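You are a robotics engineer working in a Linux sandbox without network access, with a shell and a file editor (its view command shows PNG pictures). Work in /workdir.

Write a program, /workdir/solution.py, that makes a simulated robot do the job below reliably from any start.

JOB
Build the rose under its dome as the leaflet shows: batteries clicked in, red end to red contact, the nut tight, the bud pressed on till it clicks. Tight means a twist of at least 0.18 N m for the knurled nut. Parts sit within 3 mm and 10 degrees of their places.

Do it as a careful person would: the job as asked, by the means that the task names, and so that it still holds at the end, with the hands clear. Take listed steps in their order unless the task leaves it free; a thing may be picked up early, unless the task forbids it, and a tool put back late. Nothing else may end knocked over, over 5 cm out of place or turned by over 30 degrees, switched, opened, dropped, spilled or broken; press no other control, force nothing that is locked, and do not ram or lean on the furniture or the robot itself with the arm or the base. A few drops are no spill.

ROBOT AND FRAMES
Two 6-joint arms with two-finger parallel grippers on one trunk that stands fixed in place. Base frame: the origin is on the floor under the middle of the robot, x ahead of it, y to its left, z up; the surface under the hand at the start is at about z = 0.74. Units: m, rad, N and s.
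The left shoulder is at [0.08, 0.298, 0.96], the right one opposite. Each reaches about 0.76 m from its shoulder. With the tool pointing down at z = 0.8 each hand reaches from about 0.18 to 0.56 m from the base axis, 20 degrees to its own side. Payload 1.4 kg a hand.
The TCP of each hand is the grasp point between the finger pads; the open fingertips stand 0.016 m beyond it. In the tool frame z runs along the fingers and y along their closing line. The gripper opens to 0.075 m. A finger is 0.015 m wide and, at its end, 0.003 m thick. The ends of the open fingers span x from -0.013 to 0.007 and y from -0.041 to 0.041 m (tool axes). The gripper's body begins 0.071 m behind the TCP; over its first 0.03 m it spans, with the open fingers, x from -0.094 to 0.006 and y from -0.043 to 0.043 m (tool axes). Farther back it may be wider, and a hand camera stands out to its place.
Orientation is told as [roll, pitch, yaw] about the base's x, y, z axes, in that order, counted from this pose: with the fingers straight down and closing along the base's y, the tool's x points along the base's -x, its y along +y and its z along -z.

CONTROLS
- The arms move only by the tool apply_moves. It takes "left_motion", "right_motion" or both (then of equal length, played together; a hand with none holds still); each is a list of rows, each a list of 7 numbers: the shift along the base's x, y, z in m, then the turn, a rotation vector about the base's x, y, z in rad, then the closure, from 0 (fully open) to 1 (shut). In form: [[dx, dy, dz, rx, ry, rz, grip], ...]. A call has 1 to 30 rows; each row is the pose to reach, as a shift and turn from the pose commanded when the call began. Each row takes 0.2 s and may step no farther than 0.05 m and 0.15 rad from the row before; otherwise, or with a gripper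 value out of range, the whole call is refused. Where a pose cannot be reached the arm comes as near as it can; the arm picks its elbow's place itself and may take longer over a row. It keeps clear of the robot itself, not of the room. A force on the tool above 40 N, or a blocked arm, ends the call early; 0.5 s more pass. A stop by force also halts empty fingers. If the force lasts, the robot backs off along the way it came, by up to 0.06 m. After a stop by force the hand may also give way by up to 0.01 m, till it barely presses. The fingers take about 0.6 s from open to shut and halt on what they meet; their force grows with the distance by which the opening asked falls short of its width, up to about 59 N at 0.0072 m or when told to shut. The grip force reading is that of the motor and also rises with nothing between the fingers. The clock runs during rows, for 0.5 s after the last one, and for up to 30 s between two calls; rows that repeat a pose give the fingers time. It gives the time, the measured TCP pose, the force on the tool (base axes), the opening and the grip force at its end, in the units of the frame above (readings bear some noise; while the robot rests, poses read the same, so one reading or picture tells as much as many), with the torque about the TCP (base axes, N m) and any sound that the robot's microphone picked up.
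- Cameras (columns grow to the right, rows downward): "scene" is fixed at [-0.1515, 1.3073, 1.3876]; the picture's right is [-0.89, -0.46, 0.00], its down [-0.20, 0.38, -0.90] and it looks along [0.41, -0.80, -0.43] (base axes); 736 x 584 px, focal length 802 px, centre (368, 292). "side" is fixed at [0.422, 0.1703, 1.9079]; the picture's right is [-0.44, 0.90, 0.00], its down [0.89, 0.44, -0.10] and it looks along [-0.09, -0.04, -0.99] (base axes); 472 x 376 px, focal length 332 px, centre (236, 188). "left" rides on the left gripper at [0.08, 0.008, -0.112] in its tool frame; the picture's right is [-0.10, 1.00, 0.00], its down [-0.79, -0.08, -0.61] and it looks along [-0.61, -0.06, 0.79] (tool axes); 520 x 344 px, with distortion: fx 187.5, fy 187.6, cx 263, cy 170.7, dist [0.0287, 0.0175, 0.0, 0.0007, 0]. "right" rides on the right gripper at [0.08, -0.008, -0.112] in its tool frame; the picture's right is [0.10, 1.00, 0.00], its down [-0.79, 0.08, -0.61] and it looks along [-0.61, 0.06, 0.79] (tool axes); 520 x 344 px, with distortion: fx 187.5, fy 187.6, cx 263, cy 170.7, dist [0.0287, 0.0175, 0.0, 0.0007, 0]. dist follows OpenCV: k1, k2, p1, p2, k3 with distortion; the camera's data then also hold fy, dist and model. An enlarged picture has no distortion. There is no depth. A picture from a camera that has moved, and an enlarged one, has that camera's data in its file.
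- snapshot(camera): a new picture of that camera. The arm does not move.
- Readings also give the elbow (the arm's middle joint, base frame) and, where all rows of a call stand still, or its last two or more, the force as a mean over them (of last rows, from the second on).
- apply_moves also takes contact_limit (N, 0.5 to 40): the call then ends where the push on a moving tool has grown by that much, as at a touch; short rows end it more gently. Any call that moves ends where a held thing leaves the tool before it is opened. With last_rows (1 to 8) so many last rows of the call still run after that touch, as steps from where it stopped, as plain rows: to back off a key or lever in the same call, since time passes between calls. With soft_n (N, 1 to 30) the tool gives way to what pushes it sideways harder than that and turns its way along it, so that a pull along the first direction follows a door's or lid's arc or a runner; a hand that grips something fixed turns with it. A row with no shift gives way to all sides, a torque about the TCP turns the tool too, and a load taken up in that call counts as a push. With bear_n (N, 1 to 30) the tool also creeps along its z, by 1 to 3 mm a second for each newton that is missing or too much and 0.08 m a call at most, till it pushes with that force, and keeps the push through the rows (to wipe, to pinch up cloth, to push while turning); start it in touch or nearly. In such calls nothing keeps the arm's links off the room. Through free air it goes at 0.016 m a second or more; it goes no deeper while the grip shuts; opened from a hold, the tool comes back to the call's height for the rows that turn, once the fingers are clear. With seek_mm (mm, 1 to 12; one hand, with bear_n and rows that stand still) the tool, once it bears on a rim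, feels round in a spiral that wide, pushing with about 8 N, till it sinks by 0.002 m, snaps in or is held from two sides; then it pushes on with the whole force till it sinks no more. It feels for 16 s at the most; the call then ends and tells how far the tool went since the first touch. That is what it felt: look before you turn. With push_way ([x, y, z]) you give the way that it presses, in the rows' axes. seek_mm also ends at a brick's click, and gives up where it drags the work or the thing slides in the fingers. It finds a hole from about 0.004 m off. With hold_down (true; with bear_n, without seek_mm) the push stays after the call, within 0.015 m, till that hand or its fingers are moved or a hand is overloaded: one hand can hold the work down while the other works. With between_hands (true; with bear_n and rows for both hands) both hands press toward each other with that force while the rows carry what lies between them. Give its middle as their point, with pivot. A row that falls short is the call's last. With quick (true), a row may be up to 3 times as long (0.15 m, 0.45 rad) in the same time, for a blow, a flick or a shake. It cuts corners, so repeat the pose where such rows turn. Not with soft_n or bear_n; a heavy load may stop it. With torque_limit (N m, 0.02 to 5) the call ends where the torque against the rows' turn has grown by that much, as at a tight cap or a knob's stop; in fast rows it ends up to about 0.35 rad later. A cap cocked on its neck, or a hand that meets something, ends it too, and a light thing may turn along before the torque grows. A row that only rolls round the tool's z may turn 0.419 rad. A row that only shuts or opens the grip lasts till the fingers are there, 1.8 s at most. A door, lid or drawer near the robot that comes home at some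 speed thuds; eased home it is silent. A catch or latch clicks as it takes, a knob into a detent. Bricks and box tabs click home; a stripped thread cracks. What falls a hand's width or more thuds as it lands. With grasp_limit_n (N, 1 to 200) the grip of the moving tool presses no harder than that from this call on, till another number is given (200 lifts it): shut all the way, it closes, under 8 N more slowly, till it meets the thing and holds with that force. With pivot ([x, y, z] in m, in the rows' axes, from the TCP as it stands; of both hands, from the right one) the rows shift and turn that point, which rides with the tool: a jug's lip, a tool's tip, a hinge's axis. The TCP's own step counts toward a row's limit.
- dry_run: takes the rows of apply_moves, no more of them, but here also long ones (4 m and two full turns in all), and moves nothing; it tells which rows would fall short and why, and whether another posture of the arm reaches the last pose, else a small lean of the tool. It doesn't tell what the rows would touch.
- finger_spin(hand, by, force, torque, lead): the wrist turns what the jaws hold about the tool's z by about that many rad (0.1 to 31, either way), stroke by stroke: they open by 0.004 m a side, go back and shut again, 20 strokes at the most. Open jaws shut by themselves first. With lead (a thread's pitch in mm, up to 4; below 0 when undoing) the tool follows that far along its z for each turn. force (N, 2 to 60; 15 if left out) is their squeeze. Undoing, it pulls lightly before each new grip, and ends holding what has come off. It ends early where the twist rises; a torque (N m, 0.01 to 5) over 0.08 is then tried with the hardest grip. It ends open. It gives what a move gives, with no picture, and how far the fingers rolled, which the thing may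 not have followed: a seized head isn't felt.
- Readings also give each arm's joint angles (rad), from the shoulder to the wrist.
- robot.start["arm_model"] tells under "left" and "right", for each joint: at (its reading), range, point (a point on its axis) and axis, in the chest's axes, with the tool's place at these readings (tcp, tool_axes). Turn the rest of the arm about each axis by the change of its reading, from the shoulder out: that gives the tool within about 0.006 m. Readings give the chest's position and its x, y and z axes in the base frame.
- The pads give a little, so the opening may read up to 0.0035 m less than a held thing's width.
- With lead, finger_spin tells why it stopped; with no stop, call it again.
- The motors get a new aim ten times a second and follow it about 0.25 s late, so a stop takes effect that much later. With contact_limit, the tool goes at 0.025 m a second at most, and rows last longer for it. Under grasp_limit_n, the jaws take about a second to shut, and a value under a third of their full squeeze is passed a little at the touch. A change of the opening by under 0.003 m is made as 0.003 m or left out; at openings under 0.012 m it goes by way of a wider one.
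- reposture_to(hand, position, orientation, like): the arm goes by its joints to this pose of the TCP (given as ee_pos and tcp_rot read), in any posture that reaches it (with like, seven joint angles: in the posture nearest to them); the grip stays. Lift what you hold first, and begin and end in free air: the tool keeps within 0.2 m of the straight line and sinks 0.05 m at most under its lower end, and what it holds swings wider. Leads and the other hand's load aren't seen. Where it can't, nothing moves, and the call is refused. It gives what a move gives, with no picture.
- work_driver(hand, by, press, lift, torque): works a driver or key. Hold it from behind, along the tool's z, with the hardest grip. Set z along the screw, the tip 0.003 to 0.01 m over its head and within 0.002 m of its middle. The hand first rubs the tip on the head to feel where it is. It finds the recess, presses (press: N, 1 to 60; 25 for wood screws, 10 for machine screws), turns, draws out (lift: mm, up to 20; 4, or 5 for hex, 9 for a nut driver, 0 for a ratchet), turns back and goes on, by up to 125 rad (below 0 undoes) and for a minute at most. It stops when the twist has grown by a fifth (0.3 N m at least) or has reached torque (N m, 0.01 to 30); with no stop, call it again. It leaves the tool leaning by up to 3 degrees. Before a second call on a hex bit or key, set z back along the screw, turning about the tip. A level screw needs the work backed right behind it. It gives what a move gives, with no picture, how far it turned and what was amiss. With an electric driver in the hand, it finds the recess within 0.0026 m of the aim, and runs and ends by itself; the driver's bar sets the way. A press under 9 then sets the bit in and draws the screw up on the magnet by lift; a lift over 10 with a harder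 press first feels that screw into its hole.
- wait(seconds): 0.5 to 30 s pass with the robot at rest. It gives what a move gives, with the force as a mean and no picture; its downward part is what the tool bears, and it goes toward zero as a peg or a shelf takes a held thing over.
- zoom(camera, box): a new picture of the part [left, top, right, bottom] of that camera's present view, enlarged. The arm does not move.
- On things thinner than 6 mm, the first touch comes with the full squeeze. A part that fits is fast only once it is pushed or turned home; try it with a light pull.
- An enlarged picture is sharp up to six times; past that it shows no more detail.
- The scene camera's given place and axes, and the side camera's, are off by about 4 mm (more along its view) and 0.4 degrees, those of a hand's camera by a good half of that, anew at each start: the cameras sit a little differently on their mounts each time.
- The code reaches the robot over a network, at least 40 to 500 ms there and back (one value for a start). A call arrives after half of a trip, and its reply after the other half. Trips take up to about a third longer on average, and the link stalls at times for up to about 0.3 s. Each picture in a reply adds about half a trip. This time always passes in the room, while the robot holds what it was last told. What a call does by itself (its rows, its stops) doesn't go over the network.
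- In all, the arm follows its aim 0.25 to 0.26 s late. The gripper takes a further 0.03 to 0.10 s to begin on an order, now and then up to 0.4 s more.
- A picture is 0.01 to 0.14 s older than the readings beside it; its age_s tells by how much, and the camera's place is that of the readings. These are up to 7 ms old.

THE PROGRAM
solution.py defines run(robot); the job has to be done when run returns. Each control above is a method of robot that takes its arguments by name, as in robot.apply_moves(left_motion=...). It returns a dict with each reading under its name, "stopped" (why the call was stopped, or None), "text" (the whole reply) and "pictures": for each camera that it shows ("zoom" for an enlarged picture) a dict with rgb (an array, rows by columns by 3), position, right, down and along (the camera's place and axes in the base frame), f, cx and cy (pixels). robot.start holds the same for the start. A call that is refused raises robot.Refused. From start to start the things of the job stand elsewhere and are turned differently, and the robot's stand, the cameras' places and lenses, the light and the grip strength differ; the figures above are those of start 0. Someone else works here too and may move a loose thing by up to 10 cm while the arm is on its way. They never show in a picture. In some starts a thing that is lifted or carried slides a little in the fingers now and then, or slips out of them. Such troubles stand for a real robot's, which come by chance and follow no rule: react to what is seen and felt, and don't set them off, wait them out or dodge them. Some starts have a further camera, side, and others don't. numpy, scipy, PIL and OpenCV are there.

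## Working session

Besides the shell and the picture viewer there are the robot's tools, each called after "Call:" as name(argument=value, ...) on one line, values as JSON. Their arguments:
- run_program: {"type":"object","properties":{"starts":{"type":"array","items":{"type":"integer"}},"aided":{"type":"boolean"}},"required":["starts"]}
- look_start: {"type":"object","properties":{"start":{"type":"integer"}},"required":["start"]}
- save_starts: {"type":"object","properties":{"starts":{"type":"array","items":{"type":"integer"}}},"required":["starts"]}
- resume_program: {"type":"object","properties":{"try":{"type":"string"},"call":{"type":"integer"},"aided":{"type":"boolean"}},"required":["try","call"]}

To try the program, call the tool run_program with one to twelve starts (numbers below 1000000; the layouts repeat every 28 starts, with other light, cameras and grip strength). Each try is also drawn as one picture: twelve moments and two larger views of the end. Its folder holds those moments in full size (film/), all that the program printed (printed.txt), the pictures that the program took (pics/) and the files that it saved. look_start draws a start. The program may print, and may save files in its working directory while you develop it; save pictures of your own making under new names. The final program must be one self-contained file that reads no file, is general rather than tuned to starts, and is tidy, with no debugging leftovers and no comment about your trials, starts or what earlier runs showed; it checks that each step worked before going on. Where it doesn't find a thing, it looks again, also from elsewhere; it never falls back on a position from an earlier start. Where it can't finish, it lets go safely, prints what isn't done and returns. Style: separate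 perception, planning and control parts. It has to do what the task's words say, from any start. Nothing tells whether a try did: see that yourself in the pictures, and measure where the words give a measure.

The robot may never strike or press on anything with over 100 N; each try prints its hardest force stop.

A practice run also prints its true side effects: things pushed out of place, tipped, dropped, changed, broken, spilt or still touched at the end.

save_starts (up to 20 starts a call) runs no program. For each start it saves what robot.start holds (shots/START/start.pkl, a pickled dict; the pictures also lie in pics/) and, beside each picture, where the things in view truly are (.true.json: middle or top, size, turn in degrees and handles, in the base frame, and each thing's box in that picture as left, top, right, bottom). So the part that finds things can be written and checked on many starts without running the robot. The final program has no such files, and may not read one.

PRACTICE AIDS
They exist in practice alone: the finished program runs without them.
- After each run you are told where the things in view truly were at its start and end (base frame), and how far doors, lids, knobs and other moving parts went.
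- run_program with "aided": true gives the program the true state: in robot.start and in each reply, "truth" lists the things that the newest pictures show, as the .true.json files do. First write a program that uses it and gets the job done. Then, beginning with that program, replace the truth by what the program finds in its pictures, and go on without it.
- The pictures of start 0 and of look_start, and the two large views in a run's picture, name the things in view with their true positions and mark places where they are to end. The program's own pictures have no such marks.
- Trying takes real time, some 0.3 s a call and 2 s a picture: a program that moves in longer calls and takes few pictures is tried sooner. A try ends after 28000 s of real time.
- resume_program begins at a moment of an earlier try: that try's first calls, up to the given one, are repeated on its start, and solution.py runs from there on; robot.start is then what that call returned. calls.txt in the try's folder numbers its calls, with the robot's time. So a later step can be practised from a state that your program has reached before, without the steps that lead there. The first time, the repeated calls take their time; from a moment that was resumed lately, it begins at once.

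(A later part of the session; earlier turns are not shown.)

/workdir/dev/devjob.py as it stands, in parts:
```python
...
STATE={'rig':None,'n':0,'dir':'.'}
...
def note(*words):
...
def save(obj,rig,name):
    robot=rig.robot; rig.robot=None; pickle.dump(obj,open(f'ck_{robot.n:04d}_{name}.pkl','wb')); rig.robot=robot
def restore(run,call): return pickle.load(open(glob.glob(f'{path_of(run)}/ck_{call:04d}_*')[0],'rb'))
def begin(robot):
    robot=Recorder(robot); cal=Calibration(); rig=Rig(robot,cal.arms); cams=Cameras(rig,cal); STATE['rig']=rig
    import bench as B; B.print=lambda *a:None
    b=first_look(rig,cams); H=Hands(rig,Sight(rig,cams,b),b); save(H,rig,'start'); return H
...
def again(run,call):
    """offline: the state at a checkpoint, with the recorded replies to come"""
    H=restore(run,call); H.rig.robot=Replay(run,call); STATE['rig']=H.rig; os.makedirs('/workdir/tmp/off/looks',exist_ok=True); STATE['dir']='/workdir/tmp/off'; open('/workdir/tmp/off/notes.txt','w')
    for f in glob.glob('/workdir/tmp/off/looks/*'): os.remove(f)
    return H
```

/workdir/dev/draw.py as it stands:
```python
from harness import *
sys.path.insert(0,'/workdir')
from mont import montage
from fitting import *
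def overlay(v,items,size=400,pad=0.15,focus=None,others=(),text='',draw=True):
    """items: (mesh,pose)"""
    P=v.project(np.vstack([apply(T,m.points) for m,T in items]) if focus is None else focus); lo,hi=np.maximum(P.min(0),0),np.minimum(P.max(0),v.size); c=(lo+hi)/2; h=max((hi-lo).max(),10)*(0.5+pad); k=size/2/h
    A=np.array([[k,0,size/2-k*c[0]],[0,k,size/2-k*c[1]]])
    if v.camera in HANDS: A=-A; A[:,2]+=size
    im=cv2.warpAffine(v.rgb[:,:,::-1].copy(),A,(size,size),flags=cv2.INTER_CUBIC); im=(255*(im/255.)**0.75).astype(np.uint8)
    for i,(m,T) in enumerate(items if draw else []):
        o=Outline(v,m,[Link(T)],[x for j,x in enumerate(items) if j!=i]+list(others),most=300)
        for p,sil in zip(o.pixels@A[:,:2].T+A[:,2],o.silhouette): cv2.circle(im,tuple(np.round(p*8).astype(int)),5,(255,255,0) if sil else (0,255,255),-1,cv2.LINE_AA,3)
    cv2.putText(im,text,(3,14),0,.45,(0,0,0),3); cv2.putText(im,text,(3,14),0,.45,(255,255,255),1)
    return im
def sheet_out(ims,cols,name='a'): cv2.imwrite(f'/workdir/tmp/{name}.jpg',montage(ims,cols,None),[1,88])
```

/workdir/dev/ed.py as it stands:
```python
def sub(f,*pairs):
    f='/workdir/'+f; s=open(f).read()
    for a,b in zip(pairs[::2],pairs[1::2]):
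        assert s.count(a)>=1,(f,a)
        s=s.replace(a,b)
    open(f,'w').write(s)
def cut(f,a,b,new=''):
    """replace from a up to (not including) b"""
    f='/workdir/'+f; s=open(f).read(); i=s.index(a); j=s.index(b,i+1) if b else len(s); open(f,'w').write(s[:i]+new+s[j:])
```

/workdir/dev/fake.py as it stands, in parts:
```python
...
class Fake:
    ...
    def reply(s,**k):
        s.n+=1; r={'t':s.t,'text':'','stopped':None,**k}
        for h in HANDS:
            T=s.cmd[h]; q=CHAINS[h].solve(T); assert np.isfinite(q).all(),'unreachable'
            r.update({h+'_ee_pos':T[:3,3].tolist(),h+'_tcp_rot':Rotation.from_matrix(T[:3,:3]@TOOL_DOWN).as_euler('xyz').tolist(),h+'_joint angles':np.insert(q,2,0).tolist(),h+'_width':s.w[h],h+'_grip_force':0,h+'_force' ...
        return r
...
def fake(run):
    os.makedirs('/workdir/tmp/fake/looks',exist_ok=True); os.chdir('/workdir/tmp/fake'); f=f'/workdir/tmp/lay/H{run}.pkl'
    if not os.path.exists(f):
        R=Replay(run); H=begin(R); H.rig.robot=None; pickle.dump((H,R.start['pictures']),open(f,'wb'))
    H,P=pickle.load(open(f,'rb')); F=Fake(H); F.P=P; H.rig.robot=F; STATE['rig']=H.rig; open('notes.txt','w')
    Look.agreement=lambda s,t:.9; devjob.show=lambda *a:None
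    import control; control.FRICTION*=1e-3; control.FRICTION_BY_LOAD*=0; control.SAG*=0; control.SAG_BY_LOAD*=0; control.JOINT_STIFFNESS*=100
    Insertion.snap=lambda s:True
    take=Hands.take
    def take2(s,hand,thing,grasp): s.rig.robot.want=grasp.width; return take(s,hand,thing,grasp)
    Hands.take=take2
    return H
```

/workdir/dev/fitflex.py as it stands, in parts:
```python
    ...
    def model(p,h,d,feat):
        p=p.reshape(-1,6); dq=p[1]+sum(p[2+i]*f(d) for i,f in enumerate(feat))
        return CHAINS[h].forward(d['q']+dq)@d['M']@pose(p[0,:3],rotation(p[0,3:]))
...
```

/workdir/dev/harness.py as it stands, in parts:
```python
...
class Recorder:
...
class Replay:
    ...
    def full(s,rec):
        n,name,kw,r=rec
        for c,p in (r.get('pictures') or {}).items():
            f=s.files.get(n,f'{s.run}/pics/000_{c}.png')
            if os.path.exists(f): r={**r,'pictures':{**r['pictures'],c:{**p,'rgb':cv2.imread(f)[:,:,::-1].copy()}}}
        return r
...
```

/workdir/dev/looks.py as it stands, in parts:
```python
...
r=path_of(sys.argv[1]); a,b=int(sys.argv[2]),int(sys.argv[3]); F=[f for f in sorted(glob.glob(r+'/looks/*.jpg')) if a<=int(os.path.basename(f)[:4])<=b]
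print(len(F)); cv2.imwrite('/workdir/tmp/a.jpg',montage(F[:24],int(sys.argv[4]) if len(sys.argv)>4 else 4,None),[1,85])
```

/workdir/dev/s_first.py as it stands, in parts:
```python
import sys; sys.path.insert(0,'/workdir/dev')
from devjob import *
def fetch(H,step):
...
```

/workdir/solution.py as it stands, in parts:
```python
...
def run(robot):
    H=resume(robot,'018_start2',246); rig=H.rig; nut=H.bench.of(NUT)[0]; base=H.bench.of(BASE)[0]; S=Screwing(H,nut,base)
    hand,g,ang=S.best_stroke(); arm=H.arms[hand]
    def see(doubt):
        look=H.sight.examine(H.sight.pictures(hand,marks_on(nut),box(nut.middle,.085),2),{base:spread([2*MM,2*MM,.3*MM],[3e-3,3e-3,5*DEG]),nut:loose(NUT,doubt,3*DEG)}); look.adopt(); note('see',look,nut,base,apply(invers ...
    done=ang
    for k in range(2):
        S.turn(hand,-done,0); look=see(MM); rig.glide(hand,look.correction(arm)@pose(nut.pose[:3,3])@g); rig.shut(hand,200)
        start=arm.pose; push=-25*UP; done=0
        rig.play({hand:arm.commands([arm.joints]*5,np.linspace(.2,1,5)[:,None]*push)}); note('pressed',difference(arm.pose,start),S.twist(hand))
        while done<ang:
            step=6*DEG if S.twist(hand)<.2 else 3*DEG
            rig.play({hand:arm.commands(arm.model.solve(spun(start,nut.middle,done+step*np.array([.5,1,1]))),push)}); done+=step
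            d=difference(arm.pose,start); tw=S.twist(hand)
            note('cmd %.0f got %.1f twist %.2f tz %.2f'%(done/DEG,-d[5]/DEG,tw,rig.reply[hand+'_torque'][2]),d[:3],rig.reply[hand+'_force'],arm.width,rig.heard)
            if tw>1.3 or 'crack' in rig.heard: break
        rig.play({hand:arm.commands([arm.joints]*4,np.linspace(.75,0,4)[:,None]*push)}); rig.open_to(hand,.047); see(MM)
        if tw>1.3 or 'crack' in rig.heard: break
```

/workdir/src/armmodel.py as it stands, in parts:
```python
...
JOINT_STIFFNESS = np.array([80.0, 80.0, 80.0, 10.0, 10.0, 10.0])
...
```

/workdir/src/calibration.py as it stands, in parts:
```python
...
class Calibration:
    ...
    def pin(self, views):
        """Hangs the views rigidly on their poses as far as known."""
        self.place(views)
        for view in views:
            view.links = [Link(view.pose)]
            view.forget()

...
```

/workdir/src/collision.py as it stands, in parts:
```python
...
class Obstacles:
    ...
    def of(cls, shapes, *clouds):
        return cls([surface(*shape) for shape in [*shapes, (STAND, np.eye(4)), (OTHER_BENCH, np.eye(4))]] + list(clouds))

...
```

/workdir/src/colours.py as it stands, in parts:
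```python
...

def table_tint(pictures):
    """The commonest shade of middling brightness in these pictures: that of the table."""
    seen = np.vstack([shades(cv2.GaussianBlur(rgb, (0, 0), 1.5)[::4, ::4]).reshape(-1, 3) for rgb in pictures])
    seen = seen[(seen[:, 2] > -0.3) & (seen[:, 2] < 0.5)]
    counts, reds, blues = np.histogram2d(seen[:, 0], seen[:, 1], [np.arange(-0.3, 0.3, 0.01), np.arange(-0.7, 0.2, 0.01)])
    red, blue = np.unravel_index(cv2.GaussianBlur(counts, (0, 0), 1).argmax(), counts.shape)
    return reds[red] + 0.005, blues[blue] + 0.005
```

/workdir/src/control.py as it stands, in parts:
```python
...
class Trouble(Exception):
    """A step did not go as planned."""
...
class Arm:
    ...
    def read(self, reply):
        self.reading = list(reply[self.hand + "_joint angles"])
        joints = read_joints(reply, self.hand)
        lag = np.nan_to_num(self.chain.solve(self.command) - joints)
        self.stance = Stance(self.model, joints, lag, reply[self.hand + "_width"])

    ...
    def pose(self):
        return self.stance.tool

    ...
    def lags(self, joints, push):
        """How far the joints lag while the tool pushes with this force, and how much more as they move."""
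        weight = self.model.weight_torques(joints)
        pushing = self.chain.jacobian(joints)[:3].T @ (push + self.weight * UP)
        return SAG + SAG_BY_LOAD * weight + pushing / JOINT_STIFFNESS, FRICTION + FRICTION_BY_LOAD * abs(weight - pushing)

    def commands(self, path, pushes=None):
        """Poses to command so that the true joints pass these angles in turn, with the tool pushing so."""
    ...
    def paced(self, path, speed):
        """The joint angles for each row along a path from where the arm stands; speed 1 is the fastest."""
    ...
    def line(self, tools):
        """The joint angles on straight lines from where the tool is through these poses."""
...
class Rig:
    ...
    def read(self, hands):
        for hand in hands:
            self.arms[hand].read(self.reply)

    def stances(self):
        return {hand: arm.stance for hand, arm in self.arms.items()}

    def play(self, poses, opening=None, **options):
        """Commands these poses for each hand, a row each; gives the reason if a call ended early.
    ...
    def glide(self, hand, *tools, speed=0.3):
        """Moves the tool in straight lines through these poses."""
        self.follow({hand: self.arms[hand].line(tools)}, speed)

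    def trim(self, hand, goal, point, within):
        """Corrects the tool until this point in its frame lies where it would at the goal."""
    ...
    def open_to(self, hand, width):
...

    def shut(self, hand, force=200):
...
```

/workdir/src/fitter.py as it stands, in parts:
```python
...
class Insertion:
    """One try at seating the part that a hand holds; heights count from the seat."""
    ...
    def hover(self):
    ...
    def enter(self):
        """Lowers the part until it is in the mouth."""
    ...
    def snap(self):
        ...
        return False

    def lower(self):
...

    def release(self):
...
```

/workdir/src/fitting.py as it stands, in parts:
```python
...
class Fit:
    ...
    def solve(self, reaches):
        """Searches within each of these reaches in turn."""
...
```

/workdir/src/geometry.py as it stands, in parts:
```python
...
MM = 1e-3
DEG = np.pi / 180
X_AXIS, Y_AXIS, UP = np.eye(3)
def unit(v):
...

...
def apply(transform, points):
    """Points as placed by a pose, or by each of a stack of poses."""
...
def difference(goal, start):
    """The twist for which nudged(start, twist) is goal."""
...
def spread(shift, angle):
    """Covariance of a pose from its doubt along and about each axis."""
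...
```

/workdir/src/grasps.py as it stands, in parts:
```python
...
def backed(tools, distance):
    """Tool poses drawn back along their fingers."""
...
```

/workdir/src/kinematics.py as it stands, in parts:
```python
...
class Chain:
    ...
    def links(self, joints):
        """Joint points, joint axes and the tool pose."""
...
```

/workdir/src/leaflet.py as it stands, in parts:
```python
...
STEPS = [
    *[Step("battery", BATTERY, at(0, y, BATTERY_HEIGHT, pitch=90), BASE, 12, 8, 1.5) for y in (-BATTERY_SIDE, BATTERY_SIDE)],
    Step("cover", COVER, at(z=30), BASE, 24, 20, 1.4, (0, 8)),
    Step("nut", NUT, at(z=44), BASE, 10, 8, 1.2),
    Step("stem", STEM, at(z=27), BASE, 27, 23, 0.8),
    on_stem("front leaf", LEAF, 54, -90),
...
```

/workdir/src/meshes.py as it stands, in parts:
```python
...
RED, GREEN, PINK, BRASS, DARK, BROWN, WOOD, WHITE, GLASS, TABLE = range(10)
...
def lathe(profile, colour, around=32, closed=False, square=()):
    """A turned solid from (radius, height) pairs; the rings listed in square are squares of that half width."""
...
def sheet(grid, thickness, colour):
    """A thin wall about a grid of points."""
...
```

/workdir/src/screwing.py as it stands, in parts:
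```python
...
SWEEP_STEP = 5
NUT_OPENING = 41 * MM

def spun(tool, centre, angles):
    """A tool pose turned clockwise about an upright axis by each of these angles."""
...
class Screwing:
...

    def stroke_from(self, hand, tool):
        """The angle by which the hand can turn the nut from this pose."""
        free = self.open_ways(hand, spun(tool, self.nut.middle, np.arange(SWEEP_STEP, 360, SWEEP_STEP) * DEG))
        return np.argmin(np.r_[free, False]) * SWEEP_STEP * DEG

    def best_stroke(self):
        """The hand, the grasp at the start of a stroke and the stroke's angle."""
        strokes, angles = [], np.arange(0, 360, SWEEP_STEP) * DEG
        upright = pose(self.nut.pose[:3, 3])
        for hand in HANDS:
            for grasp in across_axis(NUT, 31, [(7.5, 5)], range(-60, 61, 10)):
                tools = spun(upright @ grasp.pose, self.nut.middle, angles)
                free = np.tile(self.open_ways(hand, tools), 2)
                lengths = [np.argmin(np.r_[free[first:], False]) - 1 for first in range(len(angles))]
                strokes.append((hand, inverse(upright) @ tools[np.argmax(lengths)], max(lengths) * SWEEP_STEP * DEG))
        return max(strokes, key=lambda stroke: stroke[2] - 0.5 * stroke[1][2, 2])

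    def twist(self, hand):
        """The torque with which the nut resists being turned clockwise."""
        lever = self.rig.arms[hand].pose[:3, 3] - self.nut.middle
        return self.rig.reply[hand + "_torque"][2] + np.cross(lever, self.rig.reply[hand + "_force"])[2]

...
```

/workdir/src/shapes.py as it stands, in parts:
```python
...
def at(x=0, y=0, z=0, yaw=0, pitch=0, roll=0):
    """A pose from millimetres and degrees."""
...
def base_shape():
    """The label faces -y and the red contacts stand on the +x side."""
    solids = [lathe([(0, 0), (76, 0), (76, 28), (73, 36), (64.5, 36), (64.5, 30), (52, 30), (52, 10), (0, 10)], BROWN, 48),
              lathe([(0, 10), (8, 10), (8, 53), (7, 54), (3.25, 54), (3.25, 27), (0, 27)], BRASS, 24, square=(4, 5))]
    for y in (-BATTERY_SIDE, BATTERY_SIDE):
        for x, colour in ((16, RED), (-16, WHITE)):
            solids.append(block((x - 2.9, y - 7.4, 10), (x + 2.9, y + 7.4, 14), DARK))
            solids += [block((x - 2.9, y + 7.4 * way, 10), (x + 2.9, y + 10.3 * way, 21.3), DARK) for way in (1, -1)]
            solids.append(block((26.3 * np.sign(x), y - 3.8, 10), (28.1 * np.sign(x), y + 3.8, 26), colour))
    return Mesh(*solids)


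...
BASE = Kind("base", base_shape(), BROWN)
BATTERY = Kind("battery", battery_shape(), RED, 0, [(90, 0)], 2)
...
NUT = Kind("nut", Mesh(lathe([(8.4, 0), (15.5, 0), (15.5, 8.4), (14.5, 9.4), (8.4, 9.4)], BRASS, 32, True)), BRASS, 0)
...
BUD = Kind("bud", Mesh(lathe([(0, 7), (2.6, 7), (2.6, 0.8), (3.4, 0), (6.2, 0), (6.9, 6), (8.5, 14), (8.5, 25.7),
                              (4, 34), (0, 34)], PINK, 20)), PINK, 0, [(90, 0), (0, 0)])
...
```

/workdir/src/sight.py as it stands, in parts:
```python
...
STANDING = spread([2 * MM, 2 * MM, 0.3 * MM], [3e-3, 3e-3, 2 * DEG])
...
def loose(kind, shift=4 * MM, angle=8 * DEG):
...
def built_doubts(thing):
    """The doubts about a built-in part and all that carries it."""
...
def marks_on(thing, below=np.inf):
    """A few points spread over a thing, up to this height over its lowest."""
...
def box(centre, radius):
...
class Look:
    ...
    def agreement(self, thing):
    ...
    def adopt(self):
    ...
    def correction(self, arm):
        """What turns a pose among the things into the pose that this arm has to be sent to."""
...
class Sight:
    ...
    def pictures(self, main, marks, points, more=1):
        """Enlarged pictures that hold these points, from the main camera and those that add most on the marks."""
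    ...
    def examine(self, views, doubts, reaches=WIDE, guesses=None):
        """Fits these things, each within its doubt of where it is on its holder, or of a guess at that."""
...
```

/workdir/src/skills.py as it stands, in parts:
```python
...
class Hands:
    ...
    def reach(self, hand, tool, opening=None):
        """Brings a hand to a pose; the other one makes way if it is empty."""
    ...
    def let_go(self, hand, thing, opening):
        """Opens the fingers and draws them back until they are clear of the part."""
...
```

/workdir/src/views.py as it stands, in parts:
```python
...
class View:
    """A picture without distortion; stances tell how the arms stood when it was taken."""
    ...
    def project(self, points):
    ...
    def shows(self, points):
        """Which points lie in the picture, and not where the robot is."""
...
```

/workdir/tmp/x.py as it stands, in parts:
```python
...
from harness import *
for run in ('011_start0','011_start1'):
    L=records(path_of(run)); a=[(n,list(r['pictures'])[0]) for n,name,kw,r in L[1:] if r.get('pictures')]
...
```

```bash
cd /workdir && export OMP_NUM_THREADS=1 && cat src/meshes.py | sed -n 1,104p; cat src/colours.py | sed -n 1,54p; cat > dev/m_label.py <<'EOF'
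from devjob import *
from screwing import *
H=again('019_start2',246) if False else None
H=restore('018_start2',246); H.rig.robot=Replay('019_start2',248); STATE['rig']=H.rig
nut=H.bench.of(NUT)[0]; base=H.bench.of(BASE)[0]
R=H.rig.robot
print([(r[0],r[1],r[2].get('camera')) for r in R.log[:8]])
rec=[r for r in R.log if r[2].get('camera')=='scene'][0]; p=R.full(rec)['pictures']['zoom']
v=View('scene',p,H.rig.stances()); H.sight.cameras.calibration.pin([v]); v.palette=H.sight.cameras.palettes['scene']
print(np.degrees(np.arctan2(base.pose[1,0],base.pose[0,0])))
a=np.radians(np.arange(-120,-59.9,.1)); z=np.arange(36,0,-.1)*1e-3
P=np.stack([.0762*np.cos(a)[None]+0*z[:,None],.0762*np.sin(a)[None]+0*z[:,None],z[:,None]+0*a[None]],-1)
px=v.project(apply(base.pose,P.reshape(-1,3))).reshape(len(z),len(a),2).astype(np.float32)
im=cv2.remap(v.rgb[:,:,::-1].copy(),px[...,0],px[...,1],cv2.INTER_LINEAR)
for k in range(0,601,50): cv2.line(im,(k,0),(k,8),(255,255,255)); cv2.putText(im,str(k//10-30),(k,22),0,.4,(255,255,255))
for k in range(0,36,5): cv2.line(im,(0,360-k*10),(8,360-k*10),(255,255,255)); cv2.putText(im,str(k),(10,360-k*10),0,.4,(255,255,255))
cv2.imwrite('/workdir/tmp/a.jpg',im); print(v.palette(im[130:140,330:400,::-1]).mean((0,1)).round(2))
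EOF
cd dev; timeout 100 python m_label.py; grep -h " shut " ../runs/*/notes.txt | head -20
```

```text
from functools import lru_cache
import numpy as np
from geometry import *

# ----------------------------------------------------------------------------
# Triangle meshes. The builders take millimetres.
# ----------------------------------------------------------------------------
RED, GREEN, PINK, BRASS, DARK, BROWN, WOOD, WHITE, GLASS, TABLE = range(10)
UNKNOWN = -1


class Solid:
    """A skin over a stack of rings, with one colour or one for each band."""

    def __init__(self, rings, colour, closed=False):
        rings = np.asarray(rings, float) * MM
        count, around = rings.shape[:2]
        index = np.arange(count * around).reshape(count, around)
        lower, upper = (index, np.roll(index, -1, 0)) if closed else (index[:-1], index[1:])
        quads = np.stack([lower, np.roll(lower, -1, 1), np.roll(upper, -1, 1), upper], -1).reshape(-1, 4)
        self.points = rings.reshape(-1, 3)
        self.faces = quads[:, [0, 1, 2, 0, 2, 3]].reshape(-1, 3)
        self.colours = np.repeat(np.broadcast_to(colour, len(lower)), 2 * around)
        if np.linalg.det((self.points - self.points.mean(0))[self.faces]).sum() < 0:
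            self.faces = self.faces[:, ::-1]

    def at(self, transform):
        self.points = apply(transform, self.points)
        return self


def lathe(profile, colour, around=32, closed=False, square=()):
    """A turned solid from (radius, height) pairs; the rings listed in square are squares of that half width."""
    angles = np.arange(around) * 2 * np.pi / around
    circle = np.stack([np.cos(angles), np.sin(angles)], 1)
    rings = []
    for index, (radius, height) in enumerate(profile):
        scale = 1 / abs(circle).max(1, keepdims=True) if index in square else 1 + (np.pi / around) ** 2 / 3
        rings.append(np.column_stack([circle * scale * max(radius, 1e-3), np.full(around, height)]))
    return Solid(rings, colour, closed)


def capped(rings, colour):
    rings = np.asarray(rings, float)
    ends = [ring.mean(0) + (ring - ring.mean(0)) * 1e-3 for ring in rings[[0, -1]]]
    return Solid([ends[0], *rings, ends[1]], colour)


def block(low, high, colour):
    outline = [(low[0], low[1]), (high[0], low[1]), (high[0], high[1]), (low[0], high[1])]
    return capped([[(x, y, z) for x, y in outline] for z in (low[2], high[2])], colour)


def sheet(grid, thickness, colour):
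    """A thin wall about a grid of points."""
    half = unit(np.cross(np.gradient(grid, axis=0), np.gradient(grid, axis=1))) * thickness / 2
    share = np.r_[1e-3, np.ones(len(grid)), 1e-3][:, None, None]
    rows = np.r_[0, np.arange(len(grid)), -1]
    return Solid(np.hstack([grid[rows] + half[rows] * share, (grid[rows] - half[rows] * share)[:, ::-1]]), colour)


class Mesh:
    """Solids joined into one body, with the edges that can show in a picture."""

    def __init__(self, *solids):
        starts = np.cumsum([0] + [len(solid.points) for solid in solids])
        self.points = np.vstack([solid.points for solid in solids])
        self.faces = np.vstack([solid.faces + start for solid, start in zip(solids, starts)])
        self.colours = np.concatenate([solid.colours for solid in solids])
        corners = self.points[self.faces]
        normals = np.cross(corners[:, 1] - corners[:, 0], corners[:, 2] - corners[:, 0])
        self.areas = np.linalg.norm(normals, axis=1) / 2
        self.normals = normals / np.maximum(2 * self.areas, 1e-30)[:, None]
        self.offsets = (self.normals * corners[:, 0]).sum(1)
        self.middle = (self.points.min(0) + self.points.max(0)) / 2
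        self.radius = np.linalg.norm(self.points - self.middle, axis=1).max()
        pairs = np.stack([self.faces, np.roll(self.faces, -1, 1)], -1).reshape(-1, 2)
        keys = pairs.min(1) * len(self.points) + pairs.max(1)
        order = np.argsort(keys, kind="stable")
        twins = np.flatnonzero(np.diff(keys[order]) == 0)
        self.edges, self.sides = pairs[order[twins]], np.stack([order[twins], order[twins + 1]], 1) // 3
        first, second = self.normals[self.sides.T]
        along = unit(self.points[self.edges[:, 1]] - self.points[self.edges[:, 0]])
        self.convex = (np.cross(first, second) * along).sum(1) > 0
        self.marked = ((first * second).sum(1) < 0.77) | (np.ptp(self.colours[self.sides], axis=1) > 0)

    def outline(self, eye):
        """Edges seen from the eye, each with a seen face on its left; those faces; which edges are silhouettes."""
        left, right = (self.normals @ eye > self.offsets)[self.sides.T]
        chosen = np.flatnonzero(((left != right) & self.convex) | (left & right & self.marked))
        flip = ~left[chosen]
        return (np.where(flip[:, None], self.edges[chosen, ::-1], self.edges[chosen]),
                self.sides[chosen, flip.astype(int)], (left != right)[chosen])

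    @lru_cache(256)
    def scatter(self, gap):
        """Points about this far apart on the surface, and the faces that they lie on."""
        count = int(self.areas.sum() / gap ** 2 * 6) + 50
        faces = np.searchsorted(np.cumsum(self.areas), (np.arange(count) + 0.5) / count * self.areas.sum())
        u, v = np.sqrt(np.arange(count) * 0.7548777 % 1), np.arange(count) * 0.5698403 % 1
        points = (self.points[self.faces[faces]] * np.stack([1 - u, u * (1 - v), u * v], 1)[..., None]).sum(1)
        points, faces = np.vstack([self.points[self.faces[:, 0]], points]), np.r_[np.arange(len(self.faces)), faces]
        kept = np.unique(np.floor(points / gap).astype(int), axis=0, return_index=True)[1]
        return points[kept], faces[kept]
import cv2
import numpy as np
from meshes import *

# ----------------------------------------------------------------------------
# Colours, told by log(R/G) and log(B/G) against the table's, and by brightness.
# ----------------------------------------------------------------------------
# colour, middle, spread
SHADES = [
    (RED, (1.45, 0.22, -0.55), (0.40, 0.28, 0.5)),
    (GREEN, (-0.42, -0.42, -0.85), (0.20, 0.28, 0.5)),
    (PINK, (0.65, 0.27, 0.1), (0.15, 0.12, 0.35)),
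    (BRASS, (0.45, -1.25, -0.5), (0.22, 0.45, 0.7)),
    (DARK, (0.08, 0.17, -1.15), (0.12, 0.17, 0.45)),
    (BROWN, (0.48, -0.08, -1.0), (0.18, 0.18, 0.5)),
    (WOOD, (0.47, -0.45, 0.1), (0.10, 0.15, 0.35)),
    (WHITE, (0.13, 0.1, 0.4), (0.07, 0.10, 0.3)),
    (TABLE, (0.0, 0.0, 0.1), (0.06, 0.08, 0.35)),
]


def shades(rgb):
    logs = np.log(rgb.astype(np.float32) + 4)
    return np.stack([logs[..., 0] - logs[..., 1], logs[..., 2] - logs[..., 1],
                     np.log((rgb.sum(-1, dtype=np.float32) + 12) / 384)], -1)


class Palette:
    """A table of each colour's chance for the pixels of one camera."""

    LEVELS = 64

    def __init__(self, tint=(0, 0)):
        self.tint = tint
        levels = np.linspace(0, 1, self.LEVELS) ** 2 * 255
        seen = shades(np.stack(np.meshgrid(levels, levels, levels, indexing="ij"), -1).reshape(-1, 3)) - np.float32([*tint, 0])
        chances = np.zeros((len(seen), TABLE + 1), np.float32)
        for colour, middle, width in SHADES:
            off = (seen - np.float32(middle)) / np.float32(width)
            chances[:, colour] += (1 + (off * off).sum(1) / 10) ** -6.5 / np.prod(width)
        self.chances = chances / chances.sum(1, keepdims=True)

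    def __call__(self, rgb):
        level = (np.sqrt(rgb * np.float32(1 / 255)) * (self.LEVELS - 1) + 0.5).astype(np.int32)
        return self.chances[(level[..., 0] * self.LEVELS + level[..., 1]) * self.LEVELS + level[..., 2]]


def table_tint(pictures):
    """The commonest shade of middling brightness in these pictures: that of the table."""
    seen = np.vstack([shades(cv2.GaussianBlur(rgb, (0, 0), 1.5)[::4, ::4]).reshape(-1, 3) for rgb in pictures])
    seen = seen[(seen[:, 2] > -0.3) & (seen[:, 2] < 0.5)]
    counts, reds, blues = np.histogram2d(seen[:, 0], seen[:, 1], [np.arange(-0.3, 0.3, 0.01), np.arange(-0.7, 0.2, 0.01)])
    red, blue = np.unravel_index(cv2.GaussianBlur(counts, (0, 0), 1).argmax(), counts.shape)
    return reds[red] + 0.005, blues[blue] + 0.005
pictures 12 calls 11
[(246, 'start', None), (247, 'apply_moves', None), (248, 'apply_moves', None), (249, 'zoom', 'right'), (250, 'zoom', 'scene'), (251, 'zoom', 'side'), (252, 'apply_moves', None), (253, 'apply_moves', None)]
-84.53463603327205
[0.   0.02 0.   0.51 0.   0.02 0.44 0.   0.   0.  ]
[109 115s] shut 12.7 53.9
[108 77s] shut 12.7 58.2
[119 98s] shut 12.5 58.2
[134 122s] shut 12.3 58.0
[109] shut 12.7 53.8
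[132] shut 12.4 54.3
[152] shut 31.3 54.0
[171] shut 29.4 53.2
[108] shut 12.6 57.3
```

View /workdir/tmp/a.jpg

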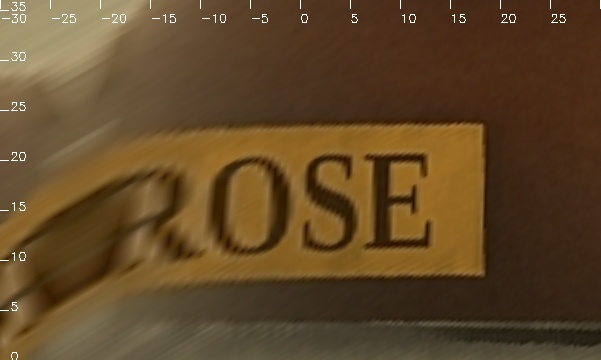

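```bash
cd /workdir && export OMP_NUM_THREADS=1 && cat > dev/m_label.py <<'EOF'
from devjob import *
import survey as SV
ims=[]
for run in ['012_start8','011_start1']:
    keep={}
    old=SV.Chart
    def C(views,*a): keep['v']=views; return old(views,*a)
    SV.Chart=C
    os.chdir('/workdir/tmp/fake'); H=begin(Replay(run)); SV.Chart=old
    base=H.bench.of(BASE)[0]; L=apply(base.pose,[0,-.076,.016]); n=-base.pose[:3,1]
    V=[v for v in keep['v'] if v.shows(L[None]).all()]
    V.sort(key=lambda v:-v.focal/np.linalg.norm(v.pose[:3,3]-L)*(unit(v.pose[:3,3]-L)@n))
    print(np.degrees(np.arctan2(base.pose[1,0],base.pose[0,0])),[(v.camera,round(unit(v.pose[:3,3]-L)@n,2)) for v in V[:3]])
    for v in V[:3]:
        a=np.radians(np.arange(-120,-59.9,.1)); z=np.arange(36,-4,-.1)*1e-3
        P=np.stack([.0762*np.cos(a)[None]+0*z[:,None],.0762*np.sin(a)[None]+0*z[:,None],z[:,None]+0*a[None]],-1)
        px=v.project(apply(base.pose,P.reshape(-1,3))).reshape(len(z),len(a),2).astype(np.float32)
        im=cv2.remap(v.rgb[:,:,::-1].copy(),px[...,0],px[...,1],cv2.INTER_LINEAR)
        for k in range(0,601,50): cv2.line(im,(k,0),(k,8),(255,255,255)); cv2.putText(im,str(k//10-30),(k,22),0,.4,(255,255,255))
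        for k in range(0,36,5): cv2.line(im,(0,360-k*10),(8,360-k*10),(255,255,255)); cv2.putText(im,str(k),(10,360-k*10),0,.4,(255,255,255))
        ims.append(im)
sheet_out(ims,3)
EOF
cd dev; timeout 300 python m_label.py
```

```text
-87.84484196736331 [('scene', np.float64(0.36)), ('right', np.float64(0.63)), ('right', np.float64(0.47))]
98.02754182567904 [('left', np.float64(-0.06)), ('left', np.float64(-0.06)), ('left', np.float64(-0.28))]
```

View /workdir/tmp/a.jpg

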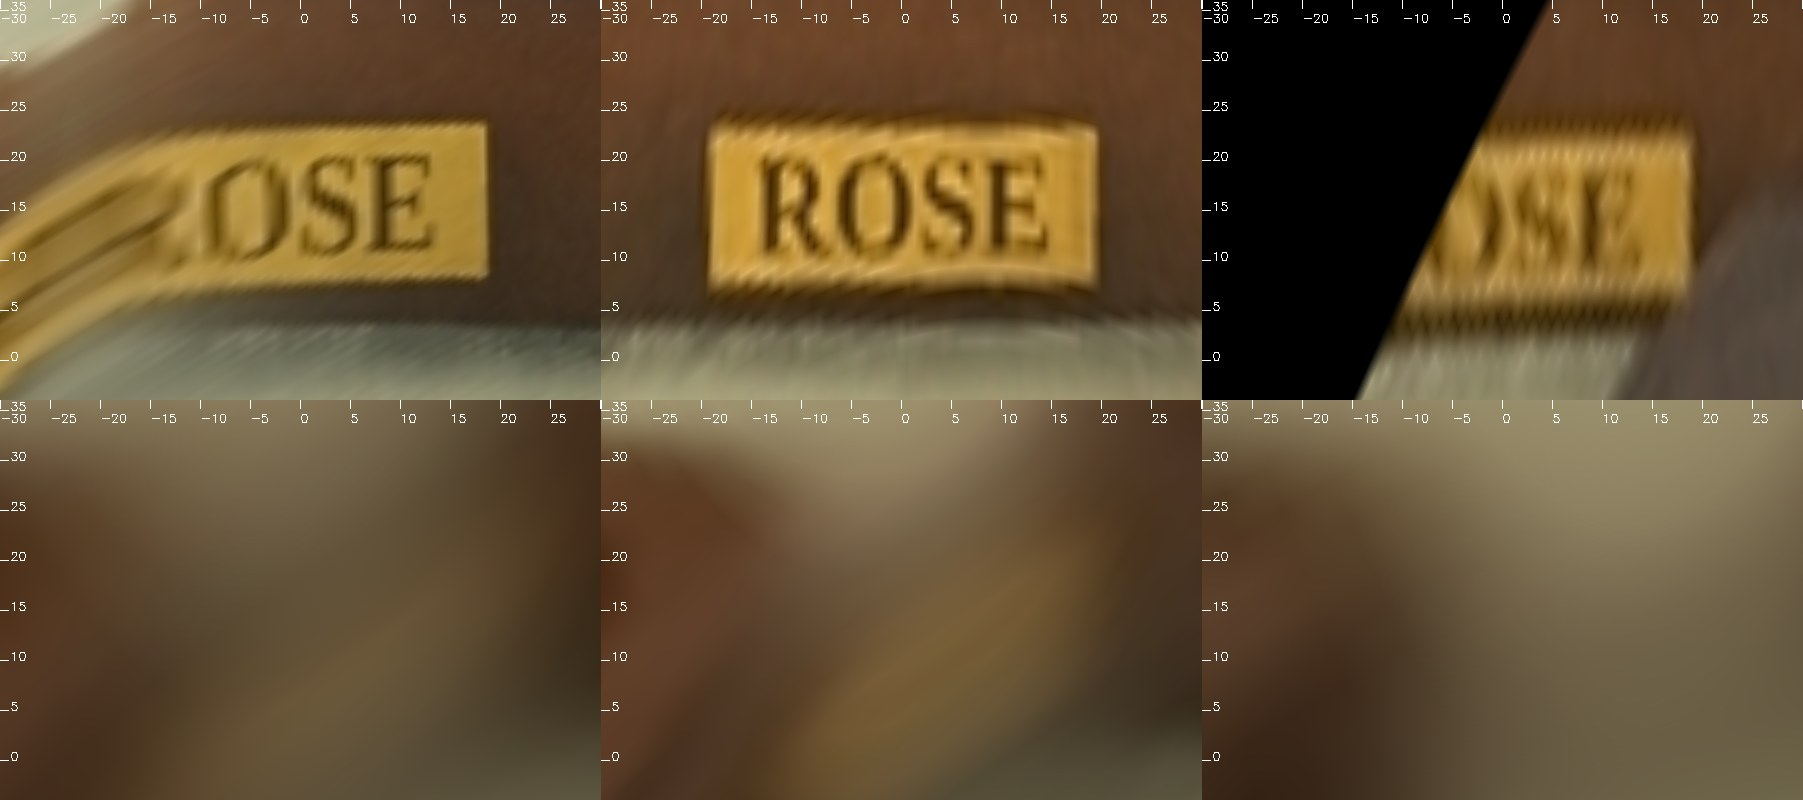

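```bash
cd /workdir && export OMP_NUM_THREADS=1 && cat > /tmp/e.py <<'EOF'
import sys; sys.path.insert(0,'/workdir/dev')
from ed import *
sub('src/shapes.py','''    solids = [lathe([(0, 0), (76, 0), (76, 28), (73, 36), (64.5, 36), (64.5, 30), (52, 30), (52, 10), (0, 10)], BROWN, 48),
''','''    label = [[(76 * np.sin(angle), -76 * np.cos(angle), z) for angle in np.linspace(-19.2, 19.2, 7) * DEG] for z in (8, 23.6)]
    solids = [lathe([(0, 0), (69, 0), (69, 3.3), (76, 3.3), (76, 28), (73, 36), (64.5, 36), (64.5, 30), (52, 30), (52, 10),
                     (0, 10)], BROWN, 48),
              sheet(np.array(label), 0.7, BRASS),
''')
cut('src/screwing.py','    def stroke_from','    def best_stroke')
cut('src/screwing.py','    def twist(self',None,'''    def look(self, hand):
        views = self.sight.pictures(hand, marks_on(self.nut), box(self.base.middle, 0.08))
        look = self.sight.examine(views, {self.base: STANDING, self.nut: spread([0.25 * MM, 0.25 * MM, 2 * MM], [DEG, DEG, 1e-4])})
        note("nut", look, self.nut, self.base, look.links[self.nut].pose[:3, 3])  # dev
        if look.agreement(self.nut) < 0.4:
            raise Trouble("the nut is not on its post")
        return look.adopt()

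    def twist(self, arm):
        """The torque with which the nut resists being turned clockwise, less what the joints' friction adds."""
        lever = arm.pose[:3, 3] - self.nut.middle
        felt = self.rig.reply[arm.hand + "_torque"][2] + np.cross(lever, self.rig.reply[arm.hand + "_force"])[2]
        rates = abs(np.subtract(*arm.model.solve(spun(arm.pose, self.nut.middle, [0, 0.01])))) / 0.01
        return felt - 0.8 * (JOINT_STIFFNESS * arm.lags(arm.joints, np.zeros(3))[1]) @ rates

    def swing(self, arm, start, angles, push):
        """Takes the tool through these turns from the start, pushing down with this force."""
        path = arm.paced(arm.model.solve(spun(start, self.nut.middle, angles)), 1.0)
        self.rig.play({arm.hand: arm.commands(path, -push * UP)})

    def tighten(self, arm, stroke):
        """Turns in small steps while the push keeps the base from spinning; gives the angle and the greatest twist."""
        start, done, twists = arm.pose, 0.0, [0.0]
        self.rig.play({arm.hand: arm.commands([arm.joints] * 4, np.linspace(0.25, 1, 4)[:, None] * -HOLDING_PUSH * UP)})
        while done < stroke and max(twists) < AMPLE_TWIST:
            step = min((15 if done > 30 * DEG and max(twists) < 0.1 else 5) * DEG, stroke - done + 1e-6)
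            tools = spun(start, self.nut.middle, done + step * np.array([0.5, 1, 1]))
            self.rig.play({arm.hand: arm.commands(arm.model.solve(tools), -HOLDING_PUSH * UP)})
            done += step
            twists.append(self.twist(arm))
            slide = difference(arm.pose, tools[-1])[:3]
            note("turned %.0f twist %.2f" % (done / DEG, twists[-1]), slide, arm.width)  # dev
            if np.linalg.norm(slide) > 6 * MM or sum(twist > 0.15 for twist in twists) > 9:
                break
        self.rig.play({arm.hand: arm.commands([arm.joints] * 3, np.array([[0.6], [0.3], [0]]) * -HOLDING_PUSH * UP)})
        return done, max(twists)

    def run(self):
        """Runs the nut down stroke by stroke, until it has withstood enough twist in more than one grip."""
        hand, grasp, stroke = self.best_stroke()
        note("stroke", hand, stroke / DEG, np.arccos(-grasp[2, 2]) / DEG + 1)  # dev
        if stroke < 15 * DEG:
            raise Trouble("no hand can turn the nut")
        arm, twists = self.rig.arms[hand], []
        self.hands.reach(hand, backed(pose(self.nut.pose[:3, 3]) @ grasp, 0.03), NUT_OPENING)
        for _ in range(int(12 * np.pi / stroke) + 5):
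            goal = self.look(hand).correction(arm) @ pose(self.nut.pose[:3, 3]) @ grasp
            self.rig.glide(hand, goal)
            self.rig.trim(hand, goal, FINGERTIP * UP, 1.5 * MM)
            self.rig.shut(hand)
            free = (self.nut.local[2, 3] - NUT_SEAT - 0.6 * MM) / NUT_PITCH * 2 * np.pi
            if free > stroke / 2:
                done = min(free, stroke)
                self.swing(arm, arm.pose, np.linspace(0, done, 40)[1:], 4)
                note("swung %.0f twist %.2f" % (done / DEG, self.twist(arm)))  # dev
            else:
                done, twist = self.tighten(arm, stroke)
                twists.append(twist)
            self.rig.open_to(hand, NUT_OPENING)
            if sum(twist > 0.27 for twist in twists) >= 2 or sum(twist > 0.2 for twist in twists) >= 4:
                return self.hands.let_go(hand, self.nut, NUT_OPENING)
            self.swing(arm, goal, np.linspace(done, 0, 40), 0)
        raise Trouble("the nut does not get tight")
''')
sub('src/screwing.py','NUT_OPENING = 41 * MM','NUT_OPENING, NUT_SEAT, NUT_PITCH = 43 * MM, 44.6 * MM, 1.5 * MM\nHOLDING_PUSH, AMPLE_TWIST = 19, 0.35')
sub('src/leaflet.py','at(z=44)','at(z=44.6)','BASE, 10, 8, 1.2)','BASE, 9.4, 7.4, 1.2)')
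EOF
python /tmp/e.py; cat > dev/s_rest.py <<'EOF'
import sys; sys.path.insert(0,'/workdir/dev')
from devjob import *
from screwing import *
from s_first import fetch
def finish(H,I):
    rig=H.rig; step,th,target=I.step,I.thing,I.target; rig.heard=''
    I.enter()
    if step.kind in(BATTERY,BUD): I.snap()
    elif step.kind is not NUT: I.lower()
    p=th.pose; I.release()
    if step.kind is NUT: th.pose=p; Screwing(H,th,target).run()
    look=H.sight.examine(H.sight.pictures(I.hand,marks_on(th),box(th.middle,th.kind.mesh.radius+.01),2),{**built_doubts(target),th:loose(th.kind,3*MM,4*DEG)}); note('DONE',look,th,target); save(H,rig,step.name.replace(' ',''))
def do(H,step):
    target=H.bench.of(step.target)[0]; th,p=fetch(H,step); I=Insertion(H,th,step,target,p); I.hover(); save((H,I),H.rig,step.name.replace(' ','')+'_hover'); finish(H,I)
EOF
cat > solution.py <<'EOF'
import sys; sys.path.insert(0,'/workdir/dev')
from s_rest import *
def run(robot):
    H,I=restore('016_start2',179); H.rig.robot=Recorder(robot,179); STATE['rig']=H.rig; I.step=STEPS[3]
    try:
        finish(H,I)
        for step in STEPS[4:9]: do(H,step)
    except Trouble as e: note(str(e))
EOF
cat > /tmp/t.py <<'EOF'
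import sys; sys.path.insert(0,'/workdir/dev')
from fake import *
from s_rest import *
os.system('rm -f /workdir/tmp/lay/H*.pkl')
H=fake('012_start8')
Screwing.twist=lambda s,a,f=Screwing.twist:f(s,a)+.4
try:
    for step in STEPS[3:4]: do(H,step)
except Trouble as e: print(e)
print(open('notes.txt').read()[-1500:])
EOF
timeout 500 python /tmp/t.py
```

```text
the nut does not get tight
8
[39] nut nut 0.90 d[-0.0 0.0 0.0 0deg] base 0.90 d[0.0 -0.0 0.0 0deg] [ 0. -0.1 48. ] right/scene
[43] swung 225 twist 0.38
[48] nut nut 0.90 d[-0.0 0.0 0.0 0deg] base 0.90 d[0.0 -0.0 0.0 0deg] [ 0. -0.1 48. ] right/scene
[52] swung 225 twist 0.38
[57] nut nut 0.90 d[-0.0 0.0 0.0 0deg] base 0.90 d[0.0 -0.0 0.0 0deg] [ 0. -0.1 48. ] right/scene
[61] swung 225 twist 0.38
[66] nut nut 0.90 d[-0.0 0.0 0.0 0deg] base 0.90 d[0.0 -0.0 0.0 0deg] [ 0. -0.1 48. ] right/scene
[70] swung 225 twist 0.38
[75] nut nut 0.90 d[-0.0 0.0 0.0 0deg] base 0.90 d[0.0 -0.0 0.0 0deg] [ 0. -0.1 48. ] right/scene
[79] swung 225 twist 0.38
[84] nut nut 0.90 d[-0.0 0.0 0.0 0deg] base 0.90 d[0.0 -0.0 0.0 0deg] [ 0. -0.1 48. ] right/scene
[88] swung 225 twist 0.38
[93] nut nut 0.90 d[-0.0 0.0 0.0 0deg] base 0.90 d[0.0 -0.0 0.0 0deg] [ 0. -0.1 48. ] right/scene
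[97] swung 225 twist 0.38
[102] nut nut 0.90 d[-0.0 0.0 0.0 0deg] base 0.90 d[0.0 -0.0 0.0 0deg] [ 0. -0.1 48. ] right/scene
[106] swung 225 twist 0.38
[111] nut nut 0.90 d[-0.0 0.0 0.0 0deg] base 0.90 d[0.0 -0.0 0.0 0deg] [ 0. -0.1 48. ] right/scene
[115] swung 225 twist 0.38
[120] nut nut 0.90 d[-0.0 0.0 0.0 0deg] base 0.90 d[0.0 -0.0 0.0 0deg] [ 0. -0.1 48. ] right/scene
[124] swung 225 twist 0.38
[129] nut nut 0.90 d[-0.0 0.0 0.0 0deg] base 0.90 d[0.0 -0.0 0.0 0deg] [ 0. -0.1 48. ] right/scene
[133] swung 225 twist 0.38
[138] nut nut 0.90 d[-0.0 0.0 0.0 0deg] base 0.90 d[0.0 -0.0 0.0 0deg] [ 0. -0.1 48. ] right/scene
[142] swung 225 twist 0.38
```

```bash
cd /workdir && export OMP_NUM_THREADS=1 && cat > /tmp/e.py <<'EOF'
import sys; sys.path.insert(0,'/workdir/dev')
from ed import *
sub('src/screwing.py','''        arm, twists = self.rig.arms[hand], []
''','''        arm, twists, free = self.rig.arms[hand], [], NUT_TRAVEL
''','''            free = (self.nut.local[2, 3] - NUT_SEAT - 0.6 * MM) / NUT_PITCH * 2 * np.pi
            if free > stroke / 2:
                done = min(free, stroke)
''','''            done = min(stroke, (min(free, self.nut.local[2, 3] - NUT_SEAT) - 0.6 * MM) / NUT_PITCH * 2 * np.pi)
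            if done > stroke / 2:
                free -= done * NUT_PITCH / (2 * np.pi)
''','NUT_OPENING, NUT_SEAT, NUT_PITCH = 43 * MM, 44.6 * MM, 1.5 * MM','NUT_OPENING, NUT_SEAT, NUT_TRAVEL, NUT_PITCH = np.array([43, 44.6, 4.4, 1.5]) * MM')
EOF
python /tmp/e.py; sed -i '/os.system/d' /tmp/t.py; timeout 500 python /tmp/t.py | tail -12
```

```text
[30] nut nut 0.90 d[-0.0 0.0 0.0 0deg] base 0.90 d[0.0 -0.0 0.0 0deg] [ 0. -0.1 48. ] right/scene
[34] swung 225 twist 0.38
[39] nut nut 0.90 d[-0.0 0.0 0.0 0deg] base 0.90 d[0.0 -0.0 0.0 0deg] [ 0. -0.1 48. ] right/scene
[43] swung 225 twist 0.38
[48] nut nut 0.90 d[-0.0 0.0 0.0 0deg] base 0.90 d[0.0 -0.0 0.0 0deg] [ 0. -0.1 48. ] right/scene
[52] swung 225 twist 0.38
[57] nut nut 0.90 d[-0.0 0.0 0.0 0deg] base 0.90 d[0.0 -0.0 0.0 0deg] [ 0. -0.1 48. ] right/scene
[61] turned 5 twist 0.38 [-0.6 -0.1 -0.7] 31.0
[66] nut nut 0.90 d[-0.0 0.0 0.0 0deg] base 0.90 d[0.0 -0.0 0.0 0deg] [ 0. -0.1 48. ] right/scene
[70] turned 5 twist 0.38 [-0.6 -0.1 -0.7] 31.0
[77] DONE nut 0.90 d[-0.0 0.0 0.0 0deg] base 0.90 d[0.0 -0.0 0.0 0deg] right/scene/left
```

Call:
resume_program(try="016_start2", call=179)

```text
start 2: the program ran to its end; ended at 562 s after 216 calls; force stops 0; side effects: none; picture: runs/020_start2/film.png
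truly, at the start (base frame, m): dome base middle [0.461, -0.224, 0.767], turned -85.0 degrees; battery cover middle [0.395, -0.491, 0.747], turned 11.0 degrees; rose stem middle [0.488, -0.065, 0.799], turned -90.0 degrees; rose leaf middle [0.295, 0.12, 0.75], turned -45.0 degrees; rose leaf middle [0.327, -0.245, 0.745], turned -153.0 degrees; rose leaf middle [0.297, -0.142, 0.745], turned -113.0 degrees; rose calyx middle [0.358, -0.035, 0.761], turned 80.0 degrees; outer petal middle [0.445, 0.133, 0.751], turned 3.0 degrees; outer petal middle [0.538, -0.116, 0.744], turned 6.0 degrees; outer petal middle [0.62, 0.167, 0.744], turned 25.0 degrees; outer petal middle [0.468, 0.267, 0.744], turned -143.0 degrees; large petal ring middle [0.662, 0.05, 0.76], turned -166.0 degrees; small petal ring middle [0.274, 0.204, 0.757], turned -85.0 degrees; clear dome middle [0.58, -0.509, 0.831], turned 139.0 degrees; battery middle [0.607, -0.21, 0.747], turned 106.0 degrees; battery middle [0.508, -0.344, 0.747], turned -39.0 degrees
truly, at the end (base frame, m): dome base middle [0.462, -0.222, 0.767], turned -85.0 degrees; battery cover middle [0.462, -0.222, 0.777], turned -30.0 degrees; rose stem middle [0.488, -0.065, 0.799], turned -90.0 degrees; rose leaf middle [0.295, 0.12, 0.75], turned -45.0 degrees; rose leaf middle [0.327, -0.245, 0.745], turned -153.0 degrees; rose leaf middle [0.297, -0.142, 0.745], turned -113.0 degrees; rose calyx middle [0.358, -0.035, 0.761], turned 80.0 degrees; outer petal middle [0.445, 0.133, 0.751], turned 3.0 degrees; outer petal middle [0.538, -0.116, 0.744], turned 6.0 degrees; outer petal middle [0.62, 0.167, 0.744], turned 25.0 degrees; outer petal middle [0.468, 0.267, 0.744], turned -143.0 degrees; large petal ring middle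 [0.662, 0.05, 0.76], turned -166.0 degrees; small petal ring middle [0.274, 0.204, 0.757], turned -85.0 degrees; clear dome middle [0.58, -0.509, 0.831], turned 139.0 degrees; battery middle [0.491, -0.219, 0.761], turned -85.0 degrees; battery middle [0.433, -0.224, 0.761], turned -85.0 degrees
```

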